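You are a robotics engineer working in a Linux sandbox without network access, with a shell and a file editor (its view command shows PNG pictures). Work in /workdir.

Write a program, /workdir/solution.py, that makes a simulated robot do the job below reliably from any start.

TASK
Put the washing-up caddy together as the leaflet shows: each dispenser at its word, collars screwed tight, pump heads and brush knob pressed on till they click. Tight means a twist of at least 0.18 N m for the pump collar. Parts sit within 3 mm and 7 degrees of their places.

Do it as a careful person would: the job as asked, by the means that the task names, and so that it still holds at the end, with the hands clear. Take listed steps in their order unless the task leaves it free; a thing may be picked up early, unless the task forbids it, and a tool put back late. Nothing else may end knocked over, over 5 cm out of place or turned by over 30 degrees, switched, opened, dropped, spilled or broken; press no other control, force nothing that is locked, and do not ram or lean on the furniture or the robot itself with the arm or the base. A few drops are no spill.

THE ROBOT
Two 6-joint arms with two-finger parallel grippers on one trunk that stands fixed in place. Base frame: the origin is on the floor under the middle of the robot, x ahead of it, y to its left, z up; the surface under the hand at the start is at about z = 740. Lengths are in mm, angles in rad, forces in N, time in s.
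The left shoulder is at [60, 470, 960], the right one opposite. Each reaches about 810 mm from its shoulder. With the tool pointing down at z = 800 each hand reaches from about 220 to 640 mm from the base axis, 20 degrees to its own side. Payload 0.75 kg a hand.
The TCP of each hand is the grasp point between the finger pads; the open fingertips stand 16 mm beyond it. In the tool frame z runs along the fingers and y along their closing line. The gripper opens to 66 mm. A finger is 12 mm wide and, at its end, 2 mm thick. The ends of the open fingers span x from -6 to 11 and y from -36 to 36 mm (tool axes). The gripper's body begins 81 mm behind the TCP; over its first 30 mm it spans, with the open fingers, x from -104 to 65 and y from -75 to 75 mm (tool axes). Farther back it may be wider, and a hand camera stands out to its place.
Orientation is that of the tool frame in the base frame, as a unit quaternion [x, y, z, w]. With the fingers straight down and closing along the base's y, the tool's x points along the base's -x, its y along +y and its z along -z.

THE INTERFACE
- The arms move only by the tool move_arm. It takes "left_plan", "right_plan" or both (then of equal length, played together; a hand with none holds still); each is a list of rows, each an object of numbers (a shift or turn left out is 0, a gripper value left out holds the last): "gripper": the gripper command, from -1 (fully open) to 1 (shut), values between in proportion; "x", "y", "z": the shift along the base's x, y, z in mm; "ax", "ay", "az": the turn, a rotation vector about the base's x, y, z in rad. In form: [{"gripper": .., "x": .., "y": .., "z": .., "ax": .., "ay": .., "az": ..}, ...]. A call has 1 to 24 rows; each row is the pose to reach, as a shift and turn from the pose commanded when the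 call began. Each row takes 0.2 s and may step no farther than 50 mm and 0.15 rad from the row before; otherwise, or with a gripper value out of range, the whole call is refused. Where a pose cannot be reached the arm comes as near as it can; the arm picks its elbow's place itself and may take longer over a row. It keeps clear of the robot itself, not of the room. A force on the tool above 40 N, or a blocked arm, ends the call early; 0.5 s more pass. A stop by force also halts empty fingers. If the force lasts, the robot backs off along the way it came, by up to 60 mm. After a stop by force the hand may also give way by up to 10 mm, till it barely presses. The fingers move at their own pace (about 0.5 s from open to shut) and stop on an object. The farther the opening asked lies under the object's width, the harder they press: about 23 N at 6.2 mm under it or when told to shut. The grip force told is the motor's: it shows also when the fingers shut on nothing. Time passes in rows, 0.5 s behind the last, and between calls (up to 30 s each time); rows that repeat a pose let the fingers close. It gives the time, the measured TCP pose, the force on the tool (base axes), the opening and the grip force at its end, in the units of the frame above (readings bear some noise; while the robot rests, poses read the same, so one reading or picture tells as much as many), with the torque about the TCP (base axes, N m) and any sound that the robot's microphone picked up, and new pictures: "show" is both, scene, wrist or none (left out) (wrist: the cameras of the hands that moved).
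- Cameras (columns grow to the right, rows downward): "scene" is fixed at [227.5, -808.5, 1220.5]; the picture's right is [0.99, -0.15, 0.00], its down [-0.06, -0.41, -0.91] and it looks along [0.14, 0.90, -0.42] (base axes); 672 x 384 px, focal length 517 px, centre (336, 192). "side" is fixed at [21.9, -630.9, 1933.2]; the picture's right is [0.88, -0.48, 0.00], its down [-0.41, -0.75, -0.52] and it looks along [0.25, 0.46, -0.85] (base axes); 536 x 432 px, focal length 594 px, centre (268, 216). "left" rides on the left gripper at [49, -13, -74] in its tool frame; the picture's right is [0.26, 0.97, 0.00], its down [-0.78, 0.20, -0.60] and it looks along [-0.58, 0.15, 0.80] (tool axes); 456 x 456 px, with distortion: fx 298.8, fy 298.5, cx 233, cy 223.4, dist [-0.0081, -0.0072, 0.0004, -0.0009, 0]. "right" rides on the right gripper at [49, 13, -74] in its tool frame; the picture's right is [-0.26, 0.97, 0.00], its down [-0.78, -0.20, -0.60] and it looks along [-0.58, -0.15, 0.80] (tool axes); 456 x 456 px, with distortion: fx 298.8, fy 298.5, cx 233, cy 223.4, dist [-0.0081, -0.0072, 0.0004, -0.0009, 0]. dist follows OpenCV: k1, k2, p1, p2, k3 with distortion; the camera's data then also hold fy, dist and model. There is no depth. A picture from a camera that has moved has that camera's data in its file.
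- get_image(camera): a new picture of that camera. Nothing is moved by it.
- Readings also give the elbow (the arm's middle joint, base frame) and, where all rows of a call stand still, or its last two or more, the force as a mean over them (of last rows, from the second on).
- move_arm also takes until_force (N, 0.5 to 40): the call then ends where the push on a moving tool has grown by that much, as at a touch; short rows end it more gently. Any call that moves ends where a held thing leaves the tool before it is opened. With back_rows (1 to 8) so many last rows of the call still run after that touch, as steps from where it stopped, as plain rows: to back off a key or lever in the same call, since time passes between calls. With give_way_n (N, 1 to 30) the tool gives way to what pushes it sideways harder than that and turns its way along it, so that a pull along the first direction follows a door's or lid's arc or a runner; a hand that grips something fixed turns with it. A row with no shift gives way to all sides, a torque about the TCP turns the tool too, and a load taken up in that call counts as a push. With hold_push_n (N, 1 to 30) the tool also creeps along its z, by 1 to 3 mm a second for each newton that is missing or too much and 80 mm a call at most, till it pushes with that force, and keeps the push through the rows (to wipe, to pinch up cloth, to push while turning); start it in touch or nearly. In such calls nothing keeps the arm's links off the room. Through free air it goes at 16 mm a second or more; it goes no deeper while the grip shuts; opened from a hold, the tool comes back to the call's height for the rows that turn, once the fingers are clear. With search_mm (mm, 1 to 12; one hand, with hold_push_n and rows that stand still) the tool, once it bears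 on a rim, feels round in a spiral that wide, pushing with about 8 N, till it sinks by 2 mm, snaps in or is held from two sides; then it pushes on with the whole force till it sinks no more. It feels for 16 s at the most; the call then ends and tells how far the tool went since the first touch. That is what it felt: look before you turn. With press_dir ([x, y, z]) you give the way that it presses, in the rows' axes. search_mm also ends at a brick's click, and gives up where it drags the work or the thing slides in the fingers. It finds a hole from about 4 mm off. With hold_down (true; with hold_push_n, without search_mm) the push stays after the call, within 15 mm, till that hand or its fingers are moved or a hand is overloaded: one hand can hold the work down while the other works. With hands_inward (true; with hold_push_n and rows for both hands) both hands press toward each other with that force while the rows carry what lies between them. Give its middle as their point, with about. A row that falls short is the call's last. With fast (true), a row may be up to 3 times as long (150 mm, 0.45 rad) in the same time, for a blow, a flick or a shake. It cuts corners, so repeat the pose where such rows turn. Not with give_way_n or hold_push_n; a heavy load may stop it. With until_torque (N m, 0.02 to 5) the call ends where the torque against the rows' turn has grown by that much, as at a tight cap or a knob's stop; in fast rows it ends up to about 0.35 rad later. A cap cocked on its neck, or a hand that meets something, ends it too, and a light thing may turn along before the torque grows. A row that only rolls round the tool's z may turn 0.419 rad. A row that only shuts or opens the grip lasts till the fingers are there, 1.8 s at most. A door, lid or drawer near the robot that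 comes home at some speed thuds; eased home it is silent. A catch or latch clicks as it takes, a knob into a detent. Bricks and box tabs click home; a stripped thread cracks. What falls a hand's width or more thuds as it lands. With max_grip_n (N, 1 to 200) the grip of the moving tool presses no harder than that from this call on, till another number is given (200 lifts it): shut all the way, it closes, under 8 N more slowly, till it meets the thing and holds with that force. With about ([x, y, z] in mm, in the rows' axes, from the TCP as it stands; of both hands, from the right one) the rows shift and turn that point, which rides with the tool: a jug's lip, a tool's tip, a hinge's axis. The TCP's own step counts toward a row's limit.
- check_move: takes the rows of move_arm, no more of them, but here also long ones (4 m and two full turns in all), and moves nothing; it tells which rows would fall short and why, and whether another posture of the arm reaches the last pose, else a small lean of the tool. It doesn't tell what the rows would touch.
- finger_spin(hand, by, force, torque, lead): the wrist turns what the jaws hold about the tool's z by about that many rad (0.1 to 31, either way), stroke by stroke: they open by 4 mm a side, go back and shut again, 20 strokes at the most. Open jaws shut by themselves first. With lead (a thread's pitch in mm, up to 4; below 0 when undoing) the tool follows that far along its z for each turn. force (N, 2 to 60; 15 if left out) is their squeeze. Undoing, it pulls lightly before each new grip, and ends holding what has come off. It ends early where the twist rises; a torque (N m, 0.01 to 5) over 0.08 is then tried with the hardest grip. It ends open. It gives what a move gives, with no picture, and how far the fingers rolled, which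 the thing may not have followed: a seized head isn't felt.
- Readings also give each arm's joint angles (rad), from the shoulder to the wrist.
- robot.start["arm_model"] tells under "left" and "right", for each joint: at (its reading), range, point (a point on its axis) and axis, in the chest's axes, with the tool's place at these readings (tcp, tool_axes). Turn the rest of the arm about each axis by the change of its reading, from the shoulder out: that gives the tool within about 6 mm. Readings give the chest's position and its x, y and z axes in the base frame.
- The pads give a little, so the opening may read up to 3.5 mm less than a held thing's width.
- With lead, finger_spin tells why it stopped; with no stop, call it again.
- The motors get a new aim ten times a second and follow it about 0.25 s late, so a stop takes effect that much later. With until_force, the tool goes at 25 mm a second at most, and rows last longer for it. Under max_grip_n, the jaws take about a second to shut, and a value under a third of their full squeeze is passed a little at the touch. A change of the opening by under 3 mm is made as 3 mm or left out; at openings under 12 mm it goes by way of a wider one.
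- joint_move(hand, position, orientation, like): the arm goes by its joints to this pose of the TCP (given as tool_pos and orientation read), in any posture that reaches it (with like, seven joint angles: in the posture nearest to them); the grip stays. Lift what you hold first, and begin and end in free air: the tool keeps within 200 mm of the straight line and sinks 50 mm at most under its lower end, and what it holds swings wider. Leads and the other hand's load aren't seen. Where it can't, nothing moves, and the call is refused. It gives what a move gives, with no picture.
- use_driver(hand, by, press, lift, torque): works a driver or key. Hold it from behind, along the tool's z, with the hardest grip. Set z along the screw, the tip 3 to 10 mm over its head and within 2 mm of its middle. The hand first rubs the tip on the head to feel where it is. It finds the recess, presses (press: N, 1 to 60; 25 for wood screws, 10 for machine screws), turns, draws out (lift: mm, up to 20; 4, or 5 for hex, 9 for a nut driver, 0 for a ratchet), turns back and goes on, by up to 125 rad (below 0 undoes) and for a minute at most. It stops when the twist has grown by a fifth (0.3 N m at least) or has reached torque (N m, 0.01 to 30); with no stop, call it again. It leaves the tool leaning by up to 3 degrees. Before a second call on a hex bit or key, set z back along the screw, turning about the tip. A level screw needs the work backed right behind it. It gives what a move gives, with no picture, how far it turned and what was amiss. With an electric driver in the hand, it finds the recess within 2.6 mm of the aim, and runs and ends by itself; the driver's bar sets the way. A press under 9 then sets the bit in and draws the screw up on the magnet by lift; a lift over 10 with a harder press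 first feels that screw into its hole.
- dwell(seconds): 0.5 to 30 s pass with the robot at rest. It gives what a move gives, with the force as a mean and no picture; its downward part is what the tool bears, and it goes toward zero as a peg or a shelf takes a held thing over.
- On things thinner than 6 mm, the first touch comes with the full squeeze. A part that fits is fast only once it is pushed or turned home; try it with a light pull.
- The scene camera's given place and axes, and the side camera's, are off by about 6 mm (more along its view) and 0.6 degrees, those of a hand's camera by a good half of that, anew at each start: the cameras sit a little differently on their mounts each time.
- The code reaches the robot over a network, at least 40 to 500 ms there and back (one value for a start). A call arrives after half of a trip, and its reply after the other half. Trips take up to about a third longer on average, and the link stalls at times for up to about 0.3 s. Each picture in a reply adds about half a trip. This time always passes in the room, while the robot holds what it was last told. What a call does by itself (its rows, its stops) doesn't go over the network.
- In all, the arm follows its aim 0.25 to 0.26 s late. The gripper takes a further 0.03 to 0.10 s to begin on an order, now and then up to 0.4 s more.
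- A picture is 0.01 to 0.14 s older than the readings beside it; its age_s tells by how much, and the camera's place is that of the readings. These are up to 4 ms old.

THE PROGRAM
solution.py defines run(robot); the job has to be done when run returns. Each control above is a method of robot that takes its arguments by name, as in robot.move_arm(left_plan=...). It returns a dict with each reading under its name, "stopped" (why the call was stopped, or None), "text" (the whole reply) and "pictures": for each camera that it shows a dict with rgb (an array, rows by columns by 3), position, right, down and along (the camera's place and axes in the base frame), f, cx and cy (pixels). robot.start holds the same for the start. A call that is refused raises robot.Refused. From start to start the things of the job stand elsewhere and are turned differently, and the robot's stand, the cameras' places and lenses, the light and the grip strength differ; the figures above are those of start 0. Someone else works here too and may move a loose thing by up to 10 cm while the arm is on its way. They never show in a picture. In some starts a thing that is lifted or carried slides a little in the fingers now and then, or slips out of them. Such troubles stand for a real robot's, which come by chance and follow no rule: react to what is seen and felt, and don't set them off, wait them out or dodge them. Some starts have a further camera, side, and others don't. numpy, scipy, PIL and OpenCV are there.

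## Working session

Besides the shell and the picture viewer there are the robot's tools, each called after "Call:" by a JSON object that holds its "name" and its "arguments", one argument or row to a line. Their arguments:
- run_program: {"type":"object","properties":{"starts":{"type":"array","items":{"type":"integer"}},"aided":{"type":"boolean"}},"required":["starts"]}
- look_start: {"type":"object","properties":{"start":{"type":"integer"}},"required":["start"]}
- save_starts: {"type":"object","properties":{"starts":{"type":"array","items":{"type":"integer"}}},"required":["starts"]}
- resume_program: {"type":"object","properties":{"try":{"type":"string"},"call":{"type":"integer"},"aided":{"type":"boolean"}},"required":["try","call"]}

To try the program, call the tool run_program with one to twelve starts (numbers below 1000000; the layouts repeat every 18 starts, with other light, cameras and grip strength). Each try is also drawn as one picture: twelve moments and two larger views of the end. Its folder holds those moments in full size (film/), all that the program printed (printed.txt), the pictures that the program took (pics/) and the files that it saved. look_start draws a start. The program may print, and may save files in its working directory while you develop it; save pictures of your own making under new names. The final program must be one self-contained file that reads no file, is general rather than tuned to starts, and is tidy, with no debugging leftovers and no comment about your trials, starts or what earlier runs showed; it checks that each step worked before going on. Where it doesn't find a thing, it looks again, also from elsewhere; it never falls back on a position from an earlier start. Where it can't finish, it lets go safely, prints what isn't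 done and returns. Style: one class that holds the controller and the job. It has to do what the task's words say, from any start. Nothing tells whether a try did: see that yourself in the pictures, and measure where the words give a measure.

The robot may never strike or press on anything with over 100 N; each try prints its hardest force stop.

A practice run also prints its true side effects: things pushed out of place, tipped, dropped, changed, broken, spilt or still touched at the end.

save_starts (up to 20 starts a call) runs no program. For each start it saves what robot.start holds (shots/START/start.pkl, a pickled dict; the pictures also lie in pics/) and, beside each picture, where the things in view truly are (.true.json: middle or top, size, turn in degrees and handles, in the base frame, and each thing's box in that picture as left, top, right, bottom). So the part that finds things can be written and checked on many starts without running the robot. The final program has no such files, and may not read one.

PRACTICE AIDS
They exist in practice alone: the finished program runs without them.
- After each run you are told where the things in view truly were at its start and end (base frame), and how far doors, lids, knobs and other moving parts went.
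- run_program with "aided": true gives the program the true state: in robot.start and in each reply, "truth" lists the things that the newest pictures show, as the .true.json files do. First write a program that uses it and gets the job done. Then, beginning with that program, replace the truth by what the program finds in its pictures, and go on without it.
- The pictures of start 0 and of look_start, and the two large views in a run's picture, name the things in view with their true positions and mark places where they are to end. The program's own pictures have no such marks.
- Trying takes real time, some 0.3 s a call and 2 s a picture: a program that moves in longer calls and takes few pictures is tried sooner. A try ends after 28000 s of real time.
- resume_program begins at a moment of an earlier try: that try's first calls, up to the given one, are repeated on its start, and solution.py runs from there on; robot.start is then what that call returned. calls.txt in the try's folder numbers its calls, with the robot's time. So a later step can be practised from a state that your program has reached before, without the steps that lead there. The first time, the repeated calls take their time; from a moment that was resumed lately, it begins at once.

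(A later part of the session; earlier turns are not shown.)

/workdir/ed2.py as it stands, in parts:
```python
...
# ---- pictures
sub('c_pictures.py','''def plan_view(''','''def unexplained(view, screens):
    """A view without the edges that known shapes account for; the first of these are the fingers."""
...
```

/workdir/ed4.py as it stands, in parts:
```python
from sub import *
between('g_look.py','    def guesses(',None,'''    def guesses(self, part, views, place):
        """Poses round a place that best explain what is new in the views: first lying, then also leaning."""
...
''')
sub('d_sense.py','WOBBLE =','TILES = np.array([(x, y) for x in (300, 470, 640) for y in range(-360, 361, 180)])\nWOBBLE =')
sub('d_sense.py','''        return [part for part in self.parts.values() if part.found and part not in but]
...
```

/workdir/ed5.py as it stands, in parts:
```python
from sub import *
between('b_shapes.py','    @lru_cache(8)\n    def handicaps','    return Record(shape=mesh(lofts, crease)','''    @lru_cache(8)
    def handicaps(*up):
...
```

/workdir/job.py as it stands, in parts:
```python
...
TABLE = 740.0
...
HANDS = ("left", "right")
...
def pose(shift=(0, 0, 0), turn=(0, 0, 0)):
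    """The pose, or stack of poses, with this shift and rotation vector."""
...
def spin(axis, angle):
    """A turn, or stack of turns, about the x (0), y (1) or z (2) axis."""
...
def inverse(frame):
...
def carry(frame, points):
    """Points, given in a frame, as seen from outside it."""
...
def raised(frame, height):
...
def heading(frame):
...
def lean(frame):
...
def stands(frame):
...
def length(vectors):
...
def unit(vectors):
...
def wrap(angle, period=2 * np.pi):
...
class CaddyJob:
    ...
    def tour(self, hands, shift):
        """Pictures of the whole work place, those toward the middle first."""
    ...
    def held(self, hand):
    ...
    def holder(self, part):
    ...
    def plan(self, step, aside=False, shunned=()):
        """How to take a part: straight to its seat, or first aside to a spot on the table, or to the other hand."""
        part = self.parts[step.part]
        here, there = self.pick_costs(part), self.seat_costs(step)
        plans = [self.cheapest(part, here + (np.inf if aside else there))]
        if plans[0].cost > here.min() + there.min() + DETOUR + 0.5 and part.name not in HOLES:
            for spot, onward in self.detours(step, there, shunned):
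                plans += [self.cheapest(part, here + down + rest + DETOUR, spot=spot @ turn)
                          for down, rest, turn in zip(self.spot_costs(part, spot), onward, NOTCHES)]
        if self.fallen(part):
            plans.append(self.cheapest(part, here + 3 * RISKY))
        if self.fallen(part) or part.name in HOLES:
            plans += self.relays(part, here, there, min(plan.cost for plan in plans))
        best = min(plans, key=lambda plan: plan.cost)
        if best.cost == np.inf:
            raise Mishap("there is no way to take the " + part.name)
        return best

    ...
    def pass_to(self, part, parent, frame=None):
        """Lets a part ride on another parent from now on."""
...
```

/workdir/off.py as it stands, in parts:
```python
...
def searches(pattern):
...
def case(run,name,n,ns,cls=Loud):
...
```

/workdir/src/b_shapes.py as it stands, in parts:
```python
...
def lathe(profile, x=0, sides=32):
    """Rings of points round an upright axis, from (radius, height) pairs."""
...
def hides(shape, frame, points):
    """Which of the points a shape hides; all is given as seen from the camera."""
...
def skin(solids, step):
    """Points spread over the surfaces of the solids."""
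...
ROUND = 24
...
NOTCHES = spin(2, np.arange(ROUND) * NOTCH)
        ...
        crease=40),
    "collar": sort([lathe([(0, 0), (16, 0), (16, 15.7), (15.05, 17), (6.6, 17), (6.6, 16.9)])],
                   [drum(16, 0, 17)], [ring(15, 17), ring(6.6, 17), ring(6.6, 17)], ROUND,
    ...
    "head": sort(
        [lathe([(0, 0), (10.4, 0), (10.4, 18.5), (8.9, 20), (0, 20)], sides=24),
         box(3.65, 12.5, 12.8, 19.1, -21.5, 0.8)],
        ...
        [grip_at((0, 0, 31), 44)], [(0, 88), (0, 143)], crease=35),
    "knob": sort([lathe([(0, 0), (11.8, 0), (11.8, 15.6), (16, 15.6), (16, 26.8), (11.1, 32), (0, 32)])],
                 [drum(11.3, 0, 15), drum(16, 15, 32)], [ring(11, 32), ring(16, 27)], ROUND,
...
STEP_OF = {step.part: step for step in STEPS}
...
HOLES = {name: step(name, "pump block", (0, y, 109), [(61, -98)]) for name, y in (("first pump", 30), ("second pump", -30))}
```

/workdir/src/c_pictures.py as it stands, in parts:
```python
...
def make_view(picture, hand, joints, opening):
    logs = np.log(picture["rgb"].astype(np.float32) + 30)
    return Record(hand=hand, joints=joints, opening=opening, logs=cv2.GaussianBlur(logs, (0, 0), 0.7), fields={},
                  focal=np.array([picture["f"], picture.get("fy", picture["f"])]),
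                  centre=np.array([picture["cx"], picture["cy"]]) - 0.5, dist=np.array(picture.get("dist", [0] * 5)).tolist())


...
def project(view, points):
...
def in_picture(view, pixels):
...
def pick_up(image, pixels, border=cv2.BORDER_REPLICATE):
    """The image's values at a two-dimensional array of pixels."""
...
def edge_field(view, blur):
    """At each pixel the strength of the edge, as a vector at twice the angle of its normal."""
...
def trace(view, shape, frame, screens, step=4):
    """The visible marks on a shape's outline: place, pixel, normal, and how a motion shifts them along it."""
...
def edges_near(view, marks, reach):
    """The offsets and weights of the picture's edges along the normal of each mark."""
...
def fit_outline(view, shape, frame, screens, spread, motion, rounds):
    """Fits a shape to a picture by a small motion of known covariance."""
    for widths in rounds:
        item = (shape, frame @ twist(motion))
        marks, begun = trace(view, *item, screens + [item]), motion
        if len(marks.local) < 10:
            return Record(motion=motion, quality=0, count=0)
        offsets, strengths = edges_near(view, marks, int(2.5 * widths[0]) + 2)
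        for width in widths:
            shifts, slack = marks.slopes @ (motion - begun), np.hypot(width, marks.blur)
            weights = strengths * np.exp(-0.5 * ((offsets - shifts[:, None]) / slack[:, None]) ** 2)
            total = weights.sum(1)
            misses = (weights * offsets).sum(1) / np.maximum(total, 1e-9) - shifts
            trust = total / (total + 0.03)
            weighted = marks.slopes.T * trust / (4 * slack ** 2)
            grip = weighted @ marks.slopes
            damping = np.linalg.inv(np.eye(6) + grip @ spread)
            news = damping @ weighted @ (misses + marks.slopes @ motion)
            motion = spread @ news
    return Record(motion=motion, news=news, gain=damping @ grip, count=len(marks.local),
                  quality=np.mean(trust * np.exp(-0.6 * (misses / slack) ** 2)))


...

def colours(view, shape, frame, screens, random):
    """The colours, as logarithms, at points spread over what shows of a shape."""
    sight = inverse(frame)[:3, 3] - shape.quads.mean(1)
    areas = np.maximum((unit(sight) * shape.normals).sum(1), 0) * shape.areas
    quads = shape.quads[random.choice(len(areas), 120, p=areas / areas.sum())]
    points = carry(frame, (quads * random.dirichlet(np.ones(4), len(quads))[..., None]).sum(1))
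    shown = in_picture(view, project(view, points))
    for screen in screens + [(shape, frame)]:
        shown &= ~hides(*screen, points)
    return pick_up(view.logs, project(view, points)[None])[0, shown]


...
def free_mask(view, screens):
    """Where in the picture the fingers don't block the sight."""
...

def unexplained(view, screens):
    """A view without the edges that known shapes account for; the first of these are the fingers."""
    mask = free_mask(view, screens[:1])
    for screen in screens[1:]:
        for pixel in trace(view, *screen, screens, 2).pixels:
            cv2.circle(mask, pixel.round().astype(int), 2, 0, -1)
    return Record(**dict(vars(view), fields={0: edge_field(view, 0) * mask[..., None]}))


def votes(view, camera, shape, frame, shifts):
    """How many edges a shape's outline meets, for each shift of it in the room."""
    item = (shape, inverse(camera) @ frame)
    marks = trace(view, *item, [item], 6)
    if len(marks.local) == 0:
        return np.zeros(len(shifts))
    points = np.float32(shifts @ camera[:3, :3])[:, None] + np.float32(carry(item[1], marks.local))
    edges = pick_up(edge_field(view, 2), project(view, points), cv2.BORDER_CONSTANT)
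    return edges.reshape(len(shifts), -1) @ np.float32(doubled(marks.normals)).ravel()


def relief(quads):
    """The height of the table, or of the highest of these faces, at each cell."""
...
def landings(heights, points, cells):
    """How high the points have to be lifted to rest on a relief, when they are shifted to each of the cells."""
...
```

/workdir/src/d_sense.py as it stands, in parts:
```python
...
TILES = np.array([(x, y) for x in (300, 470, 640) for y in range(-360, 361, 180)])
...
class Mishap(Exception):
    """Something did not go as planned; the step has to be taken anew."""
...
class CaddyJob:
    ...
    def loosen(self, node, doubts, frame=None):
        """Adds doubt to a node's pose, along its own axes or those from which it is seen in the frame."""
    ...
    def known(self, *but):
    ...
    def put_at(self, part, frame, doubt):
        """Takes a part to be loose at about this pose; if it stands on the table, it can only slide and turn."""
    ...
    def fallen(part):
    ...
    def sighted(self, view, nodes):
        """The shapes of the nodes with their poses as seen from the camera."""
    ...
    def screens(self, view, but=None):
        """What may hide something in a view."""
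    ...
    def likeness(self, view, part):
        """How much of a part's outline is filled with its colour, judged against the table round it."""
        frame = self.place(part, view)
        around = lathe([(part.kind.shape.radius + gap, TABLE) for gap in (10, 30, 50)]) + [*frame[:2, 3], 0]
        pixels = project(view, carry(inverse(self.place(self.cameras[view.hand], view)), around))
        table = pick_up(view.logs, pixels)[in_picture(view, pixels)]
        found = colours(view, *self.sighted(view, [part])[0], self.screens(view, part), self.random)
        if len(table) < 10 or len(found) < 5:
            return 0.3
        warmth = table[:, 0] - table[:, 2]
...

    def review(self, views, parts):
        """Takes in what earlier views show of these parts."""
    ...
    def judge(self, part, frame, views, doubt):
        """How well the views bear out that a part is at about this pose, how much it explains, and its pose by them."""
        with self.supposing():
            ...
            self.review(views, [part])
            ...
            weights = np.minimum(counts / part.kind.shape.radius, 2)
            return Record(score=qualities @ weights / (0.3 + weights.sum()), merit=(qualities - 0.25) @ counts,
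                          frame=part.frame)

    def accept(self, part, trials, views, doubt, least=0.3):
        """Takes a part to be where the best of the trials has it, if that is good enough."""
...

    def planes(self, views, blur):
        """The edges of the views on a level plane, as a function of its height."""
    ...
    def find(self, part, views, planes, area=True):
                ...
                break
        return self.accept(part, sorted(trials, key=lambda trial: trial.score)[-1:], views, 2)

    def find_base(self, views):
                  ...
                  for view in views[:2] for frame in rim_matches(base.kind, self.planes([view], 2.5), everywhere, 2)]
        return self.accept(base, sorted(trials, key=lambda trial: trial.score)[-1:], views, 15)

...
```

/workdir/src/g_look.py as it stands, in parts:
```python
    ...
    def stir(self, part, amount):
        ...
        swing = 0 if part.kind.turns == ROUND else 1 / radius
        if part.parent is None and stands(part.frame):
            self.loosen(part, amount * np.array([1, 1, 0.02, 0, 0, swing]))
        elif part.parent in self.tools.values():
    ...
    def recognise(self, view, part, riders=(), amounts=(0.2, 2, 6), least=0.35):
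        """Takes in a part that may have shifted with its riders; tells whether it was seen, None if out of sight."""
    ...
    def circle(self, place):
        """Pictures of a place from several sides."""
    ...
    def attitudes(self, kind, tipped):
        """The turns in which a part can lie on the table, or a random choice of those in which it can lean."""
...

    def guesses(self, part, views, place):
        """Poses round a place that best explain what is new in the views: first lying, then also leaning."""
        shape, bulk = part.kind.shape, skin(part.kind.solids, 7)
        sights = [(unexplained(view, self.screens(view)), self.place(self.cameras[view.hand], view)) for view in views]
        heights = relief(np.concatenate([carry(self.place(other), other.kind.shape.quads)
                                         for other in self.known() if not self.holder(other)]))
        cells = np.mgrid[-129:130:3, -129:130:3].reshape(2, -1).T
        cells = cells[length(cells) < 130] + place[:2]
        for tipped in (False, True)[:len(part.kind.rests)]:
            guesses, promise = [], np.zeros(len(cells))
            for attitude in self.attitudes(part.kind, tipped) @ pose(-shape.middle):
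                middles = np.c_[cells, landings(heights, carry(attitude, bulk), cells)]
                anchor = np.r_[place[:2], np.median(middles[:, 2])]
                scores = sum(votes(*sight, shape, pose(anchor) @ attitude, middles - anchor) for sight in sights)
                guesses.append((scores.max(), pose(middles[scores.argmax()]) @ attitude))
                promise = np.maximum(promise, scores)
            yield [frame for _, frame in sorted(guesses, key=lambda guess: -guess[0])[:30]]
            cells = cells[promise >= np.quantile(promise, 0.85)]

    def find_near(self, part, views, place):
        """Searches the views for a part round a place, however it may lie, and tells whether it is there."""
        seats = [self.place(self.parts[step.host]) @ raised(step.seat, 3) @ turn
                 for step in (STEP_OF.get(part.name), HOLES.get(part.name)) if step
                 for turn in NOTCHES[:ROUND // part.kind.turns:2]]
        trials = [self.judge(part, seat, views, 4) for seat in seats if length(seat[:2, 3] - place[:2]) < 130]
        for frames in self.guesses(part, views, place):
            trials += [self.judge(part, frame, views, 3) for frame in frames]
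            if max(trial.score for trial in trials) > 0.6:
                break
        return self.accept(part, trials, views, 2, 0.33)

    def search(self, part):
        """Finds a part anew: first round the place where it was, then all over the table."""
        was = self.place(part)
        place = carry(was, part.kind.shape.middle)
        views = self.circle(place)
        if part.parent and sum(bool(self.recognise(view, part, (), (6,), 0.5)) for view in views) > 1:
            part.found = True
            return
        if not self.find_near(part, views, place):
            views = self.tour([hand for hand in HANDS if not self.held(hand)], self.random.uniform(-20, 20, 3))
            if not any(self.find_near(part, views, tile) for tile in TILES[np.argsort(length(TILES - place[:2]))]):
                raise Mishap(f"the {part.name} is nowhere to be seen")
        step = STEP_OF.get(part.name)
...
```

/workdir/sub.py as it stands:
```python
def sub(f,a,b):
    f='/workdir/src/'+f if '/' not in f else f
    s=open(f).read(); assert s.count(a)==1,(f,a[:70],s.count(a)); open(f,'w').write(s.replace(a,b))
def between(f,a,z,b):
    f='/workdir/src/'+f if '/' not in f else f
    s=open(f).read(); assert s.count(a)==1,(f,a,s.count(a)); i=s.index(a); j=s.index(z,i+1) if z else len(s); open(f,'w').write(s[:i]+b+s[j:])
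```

View /workdir/v/a.png

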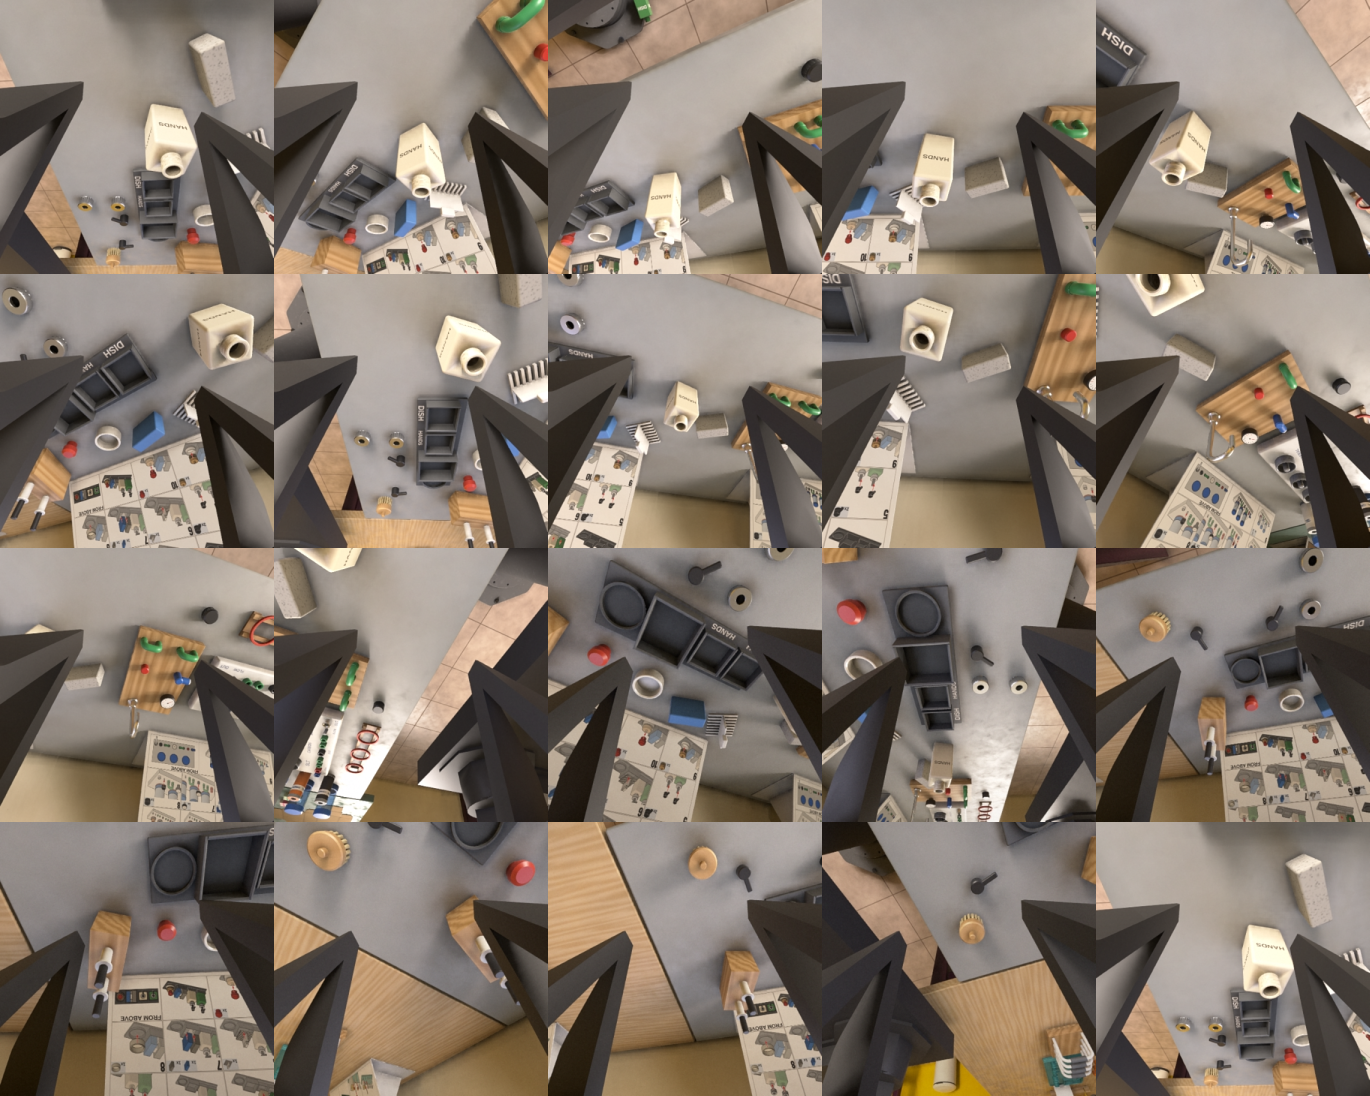

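```bash
cd /workdir && cat > ed6.py <<'E'
from sub import *
sub('b_shapes.py','[lathe([(0, 0), (16, 0), (16, 15.7)','[lathe([(0, 14), (12.9, 14), (12.9, 0), (16, 0), (16, 15.7)')
sub('b_shapes.py','[lathe([(0, 0), (10.4, 0)','[lathe([(0, 11), (5.9, 11), (5.9, 0), (10.4, 0)')
sub('b_shapes.py','[lathe([(0, 0), (11.8, 0)','[lathe([(0, 12), (5.1, 12), (5.1, 0), (11.8, 0)')
sub('c_pictures.py','''    return Record(**dict(vars(view), fields={0: edge_field(view, 0) * mask[..., None]}))''','''    return Record(**dict(vars(view), mask=mask, fields={0: edge_field(view, 0) * mask[..., None]}))''')
sub('c_pictures.py','''fields={},
                  focal''','''fields={},
                  mask=np.ones(logs.shape[:2], np.float32), focal''')
sub('c_pictures.py','''        offsets, strengths = edges_near(view, marks, int(2.5 * widths[0]) + 2)
''','''        offsets, strengths = edges_near(view, marks, int(2.5 * widths[0]) + 2)
''')
sub('c_pictures.py','''    return Record(motion=motion, news=news, gain=damping @ grip, count=len(marks.local),
                  quality=np.mean(trust * np.exp(-0.6 * (misses / slack) ** 2)))''','''    hits = trust * np.exp(-0.6 * (misses / slack) ** 2) * pick_up(view.mask, marks.pixels[None])[0]
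    return Record(motion=motion, news=news, gain=damping @ grip, count=len(hits), quality=hits.mean())''')
between('c_pictures.py','def unexplained(','def votes(','''def unexplained(view, screens):
    """A view without the edges that known shapes account for."""
    mask = view.mask.copy()
    for screen in screens:
        for pixel in trace(view, *screen, screens, 2).pixels:
            cv2.circle(mask, pixel.round().astype(int), 2, 0, -1)
    field = edge_field(view, 0) * (mask * free_mask(view, screens[:1]))[..., None]
    return Record(**dict(vars(view), mask=mask, fields={0: field}))


def showing(view, points, screens):
    """The colours, as logarithms, of those points that are in sight."""
    pixels = project(view, points)
    shown = in_picture(view, pixels)
    for screen in screens:
        shown &= ~hides(*screen, points)
    return pick_up(view.logs, pixels[None])[0, shown]


''')
between('c_pictures.py','def colours(','CELL =','''def facing_points(shape, frame, random):
    """Points spread over the faces of a shape that are turned to the camera."""
    sight = inverse(frame)[:3, 3] - shape.quads.mean(1)
    areas = np.maximum((unit(sight) * shape.normals).sum(1), 0) * shape.areas
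    quads = shape.quads[random.choice(len(areas), 120, p=areas / areas.sum())]
    return carry(frame, (quads * random.dirichlet(np.ones(4), len(quads))[..., None]).sum(1))


''')
between('d_sense.py','        frame = self.place(part, view)\n        around','        if len(table) < 10','''        middle, screens = carry(self.place(part, view), part.kind.shape.middle), self.screens(view)
        around = lathe([(part.kind.shape.radius + gap, TABLE) for gap in (10, 30, 50, 80)]) + [*middle[:2], 0]
        table = showing(view, carry(inverse(self.place(self.cameras[view.hand], view)), around.reshape(-1, 3)), screens)
        found = showing(view, facing_points(*self.sighted(view, [part])[0], self.random), screens)
''')
between('d_sense.py','    def accept(','    def planes(','''    def accept(self, part, trials, views, doubt):
        """Takes a part to be where the best of the trials has it, if that is good enough."""
        best = max(trials, key=lambda trial: trial.score, default=Record(score=0))
        self.note(part.name, round(float(best.score), 2))
        if best.score > 0.3:
            self.put_at(part, best.frame, doubt)
            self.review(views, [part])
        return best.score > 0.3

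''')
sub('d_sense.py','self.accept(part, sorted(trials, key=lambda trial: trial.score)[-1:], views, 2)','self.accept(part, trials, views, 2)')
sub('d_sense.py','self.accept(base, sorted(trials, key=lambda trial: trial.score)[-1:], views, 15)','self.accept(base, trials, views, 15)')
sub('d_sense.py','''merit=(qualities - 0.25) @ counts,
                          frame=part.frame)''','''merit=(qualities - 0.2) @ counts,
                          frame=part.frame, middle=carry(part.frame, part.kind.shape.middle))''')
sub('g_look.py','''        if part.parent is None and stands(part.frame):
            self.loosen(part, amount * np.array([1, 1, 0.02, 0, 0, swing]))''','''        if self.fallen(part):
            self.loosen(part, amount * np.array([1, 1, 0.1, 0, 0, 1 / radius]), pose(-part.frame[:3, 3]) @ part.frame)
        elif part.parent is None:
            self.loosen(part, amount * np.array([1, 1, 0.02, 0, 0, swing]))''')
between('g_look.py','    def guesses(',None,'''    def guesses(self, part, views, place):
        """Poses round a place that best explain the edges in the views: first lying, then also leaning."""
        shape, bulk = part.kind.shape, skin(part.kind.solids, 7)
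        heights = relief(np.concatenate([carry(self.place(other), other.kind.shape.quads)
                                         for other in self.known() if not self.holder(other)]))
        cells = np.mgrid[-129:130:3, -129:130:3].reshape(2, -1).T
        cells = cells[length(cells) < 130] + place[:2]
        floor = np.c_[cells, np.full(len(cells), TABLE + 15)]
        sights = [(view, self.place(self.cameras[view.hand], view)) for view in views]
        sights = sorted(sights, key=lambda sight: -coverage(*sight, floor))[:5]
        promise = sum(pick_up(cv2.GaussianBlur(length(edge_field(view, 0)), (0, 0), shape.radius / 2),
                              project(view, carry(inverse(camera), floor))[None], cv2.BORDER_CONSTANT)[0]
                      for view, camera in sights)
        for tipped, share in ((False, 0.5), (True, 0.3))[:len(part.kind.rests)]:
            cells = cells[promise >= np.quantile(promise, 1 - share)]
            guesses, promise = [], np.zeros(len(cells))
            for attitude in self.attitudes(part.kind, tipped) @ pose(-shape.middle):
                middles = np.c_[cells, landings(heights, carry(attitude, bulk), cells)]
                anchor = np.r_[place[:2], np.median(middles[:, 2])]
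                scores = sum(votes(*sight, shape, pose(anchor) @ attitude, middles - anchor) for sight in sights)
                guesses.append((scores.max(), pose(middles[scores.argmax()]) @ attitude))
                promise = np.maximum(promise, scores)
            yield [frame for _, frame in sorted(guesses, key=lambda guess: -guess[0])]

    def find_near(self, part, views, place, enough=0.6):
        """The best trial of the ways in which a part may have come to rest round a place."""
        views = [unexplained(view, self.screens(view)) for view in views]
        seats = [self.place(self.parts[step.host]) @ raised(step.seat, 3) @ turn
                 for step in (STEP_OF.get(part.name), HOLES.get(part.name)) if step
                 for turn in NOTCHES[:ROUND // part.kind.turns:2]]
        trials = [self.judge(part, seat, views, 4) for seat in seats if length(seat[:2, 3] - place[:2]) < 130]
        for frames in self.guesses(part, views, place):
            frames = frames[:20] + [frame for frame in frames[20:] if stands(frame)][:3]
            trials += [self.judge(part, frame, views, 3) for frame in frames]
            best = max(trials, key=lambda trial: trial.merit * (1.15 if lean(trial.frame) < 0.1 else 1))
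            if best.score >= enough:
                break
        self.note("  trials", part.name, [(round(float(t.score), 2), int(t.merit), int(57.3 * lean(t.frame))) for t in sorted(trials, key=lambda t: -t.merit)[:5]], best.middle)
        return best

    def leads(self, part, place):
        """Where to look for a part: where it was, and then wherever a tour of the table hints at it."""
        yield place
        views = self.tour([hand for hand in HANDS if not self.held(hand)], self.random.uniform(-20, 20, 3))
        trials = []
        for tile in TILES[np.argsort(length(TILES - place[:2]))]:
            trials.append(self.find_near(part, views, tile, 0))
            if trials[-1].score > 0.45:
                yield trials.pop().middle
        for trial in sorted(trials, key=lambda trial: -trial.score)[:2]:
            yield trial.middle

    def search(self, part):
        """Finds a part anew, however it may lie."""
        step, was = STEP_OF.get(part.name), self.place(part)
        for place in self.leads(part, carry(was, part.kind.shape.middle)):
            views = self.circle(place)
            if part.parent and sum(bool(self.recognise(view, part, (), (6,), 0.5)) for view in views) > 1:
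                part.found = True
                return
            trial = self.find_near(part, views, place)
            if trial.score > 0.25 and length((trial.middle - place)[:2]) > 45:
                views = self.circle(trial.middle)
                trial = self.find_near(part, views, trial.middle)
            if self.accept(part, [trial], views, 2):
                break
        else:
            raise Lost(f"the {part.name} is nowhere to be seen")
        if step:
            was = self.place(self.parts[step.host]) @ step.seat
        if lean(part.frame) < 0.2:
            turn = heading(was) - heading(part.frame)
            self.put_at(part, part.frame @ spin(2, turn - wrap(turn, 2 * np.pi / part.kind.turns)), 2)
            if step and length(part.frame[:3, 3] - was[:3, 3]) < 12:
                self.pass_to(part, self.parts[step.host])
''')
sub('c_pictures.py','def votes(','''def coverage(view, camera, points):
    """How large a view shows the points."""
    local = carry(inverse(camera), points)
    return in_picture(view, project(view, local)) @ (1 / length(local))


def votes(''')
sub('g_look.py','raise Lost(','raise Mishap(')
E
python ed6.py && cat > t31.py <<'E'
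from off import *
from multiprocessing import Pool
class Q(CaddyJob):
    out=''
    def note(s,*w): s.out+=' '.join(map(str,w))
def one(s):
    J,V,part,place,T=case(*s,cls=Q); t=time.time(); b=J.find_near(part,V,place)
    return f'{s[0][-7:]} {s[2]} {J.out} {b.frame[:3,2]} d={length((b.middle-place)[:2]):.0f} T={[tuple(map(int,x)) for x in T]} {time.time()-t:.0f}s'
S=searches(sys.argv[1])
if sys.argv[2:]: S=[S[i] for i in eval(sys.argv[2])]
for o in Pool(2).imap(one,S): print(o,flush=True)
E
export OMP_NUM_THREADS=1 OPENBLAS_NUM_THREADS=1 && time python t31.py '031*' "[0,1,2,3,4,5,6,11,12,13,14,15,16,17,18,19,20,21]"
```

```text
_start1 78   trials HANDS dispenser [(0.5, 139, 89), (0.5, 139, 89), (0.5, 138, 89), (0.35, 71, 91), (0.33, 64, 88)] [403.35 322.16 766.53] [ 0.13 -0.99  0.  ] d=94 T=[(400, 336, 765, 90)] 82s
_start1 227   trials first collar [(0.29, 20, 64), (0.24, 11, 77), (0.23, 6, 67), (0.19, -1, 133), (0.18, -2, 93)] [386.09 164.88 763.5 ] [ 0.9  -0.01  0.44] d=53 T=[(286, 386, 748, 0), (277, 317, 748, 0)] 23s
_start1 241   trials first collar [(0.23, 8, 81), (0.15, -14, 119), (0.13, -15, 90), (0.1, -15, 108), (0.11, -17, 90)] [391.24 147.2  767.04] [0.99 0.03 0.14] d=33 T=[(286, 386, 748, 0), (277, 317, 748, 0)] 25s
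_start1 294   trials first collar [(0.37, 41, 102), (0.33, 40, 95), (0.32, 39, 102), (0.32, 39, 102), (0.35, 38, 131)] [507.33 289.66 755.75] [-0.97 -0.07 -0.22] d=78 T=[(286, 386, 748, 0), (277, 317, 748, 0)] 22s
_start1 352   trials grid [(0.46, 340, 0), (0.3, 155, 6), (0.29, 134, 0), (0.27, 115, 11), (0.27, 97, 20)] [548.96 278.54 768.14] [ 0.01 -0.    1.  ] d=81 T=[(548, 274, 768, 0)] 102s
_start1 438   trials soap [(0.71, 180, 89), (0.71, 179, 90), (0.71, 179, 89), (0.71, 179, 89), (0.71, 179, 90)] [482.93 -71.14 751.61] [-0.16 -0.99  0.02] d=41 T=[(480, -75, 752, 90)] 23s
_start1 597   trials knob [(0.03, -35, 0), (0.04, -40, 49), (0.04, -40, 76), (0.04, -40, 76), (0.04, -41, 79)] [434.82 146.66 768.64] [0.75 0.15 0.64] d=122 T=[(831, -665, 756, 90)] 34s
_start4 104   trials first pump [(0.3, 42, 0), (0.21, 8, 102), (0.2, 5, 87), (0.2, 4, 85), (0.2, 4, 85)] [523.51  79.31 827.95] [-0. -0.  1.] d=5 T=[(525, 80, 828, 0), (494, -334, 819, 0)] 47s
_start4 192   trials second collar [(0.5, 58, 1), (0.5, 58, 1), (0.49, 57, 0), (0.49, 56, 1), (0.47, 54, 0)] [390.24 -88.91 748.93] [-0.01 -0.02  1.  ] d=124 T=[(525, 79, 862, 0), (393, -89, 748, 0)] 26s
_start4 362   trials grid [(0.64, 547, 0), (0.64, 538, 0), (0.63, 538, 0), (0.63, 532, 0), (0.63, 530, 0)] [373.57  34.68 767.97] [0. 0. 1.] d=25 T=[(376, 34, 768, 0)] 61s
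_start4 586   trials dish [(0.51, 132, 26), (0.5, 129, 26), (0.5, 128, 26), (0.5, 126, 26), (0.49, 125, 26)] [ 495.99 -183.7   763.2 ] [-0.11 -0.43  0.9 ] d=32 T=[(498, -183, 763, 27)] 27s
_start9 137   trials first pump [(0.17, -12, 85), (0.16, -14, 85), (0.16, -14, 105), (0.16, -15, 85), (0.15, -17, 85)] [462.17 140.39 753.73] [0.1  0.99 0.09] d=57 T=[(453, 369, 749, 85), (551, -263, 819, 0)] 47s
_start9 289   trials second collar [(0.4, 48, 178), (0.39, 45, 177), (0.37, 39, 176), (0.39, 39, 6), (0.37, 35, 8)] [385.57 -33.47 749.11] [ 0.   -0.03 -1.  ] d=104 T=[(516, 119, 862, 0), (388, -35, 748, 180)] 21s
_start9 322   trials first head [(0.4, 26, 24), (0.4, 25, 28), (0.37, 22, 35), (0.37, 22, 16), (0.36, 21, 0)] [388.21  69.62 750.4 ] [0.18 0.38 0.91] d=98 T=[] 34s
_start9 403   trials first head [(0.38, 42, 83), (0.38, 41, 85), (0.38, 41, 84), (0.38, 41, 85), (0.37, 40, 84)] [ 329.08 -104.43  747.31] [0.12 0.99 0.11] d=57 T=[] 27s
_start9 531   trials grid [(0.46, 285, 92), (0.46, 278, 92), (0.45, 277, 92), (0.45, 277, 92), (0.45, 272, 92)] [463.92 157.96 777.47] [-0.35 -0.94 -0.04] d=41 T=[] 180s
_start9 666   trials soap [(0.36, 37, 1), (0.18, -3, 65), (0.18, -4, 60), (0.18, -4, 47), (0.16, -8, 0)] [492.97 -36.27 782.72] [0.01 0.02 1.  ] d=2 T=[] 66s
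_start9 729   trials dish [(0.53, 131, 0), (0.52, 126, 0), (0.51, 123, 0), (0.51, 105, 178), (0.51, 105, 178)] [401.76 -90.75 753.16] [-0.01 -0.    1.  ] d=39 T=[] 22s
real	8m10.910s
user	14m18.736s
sys	0m21.071s
```

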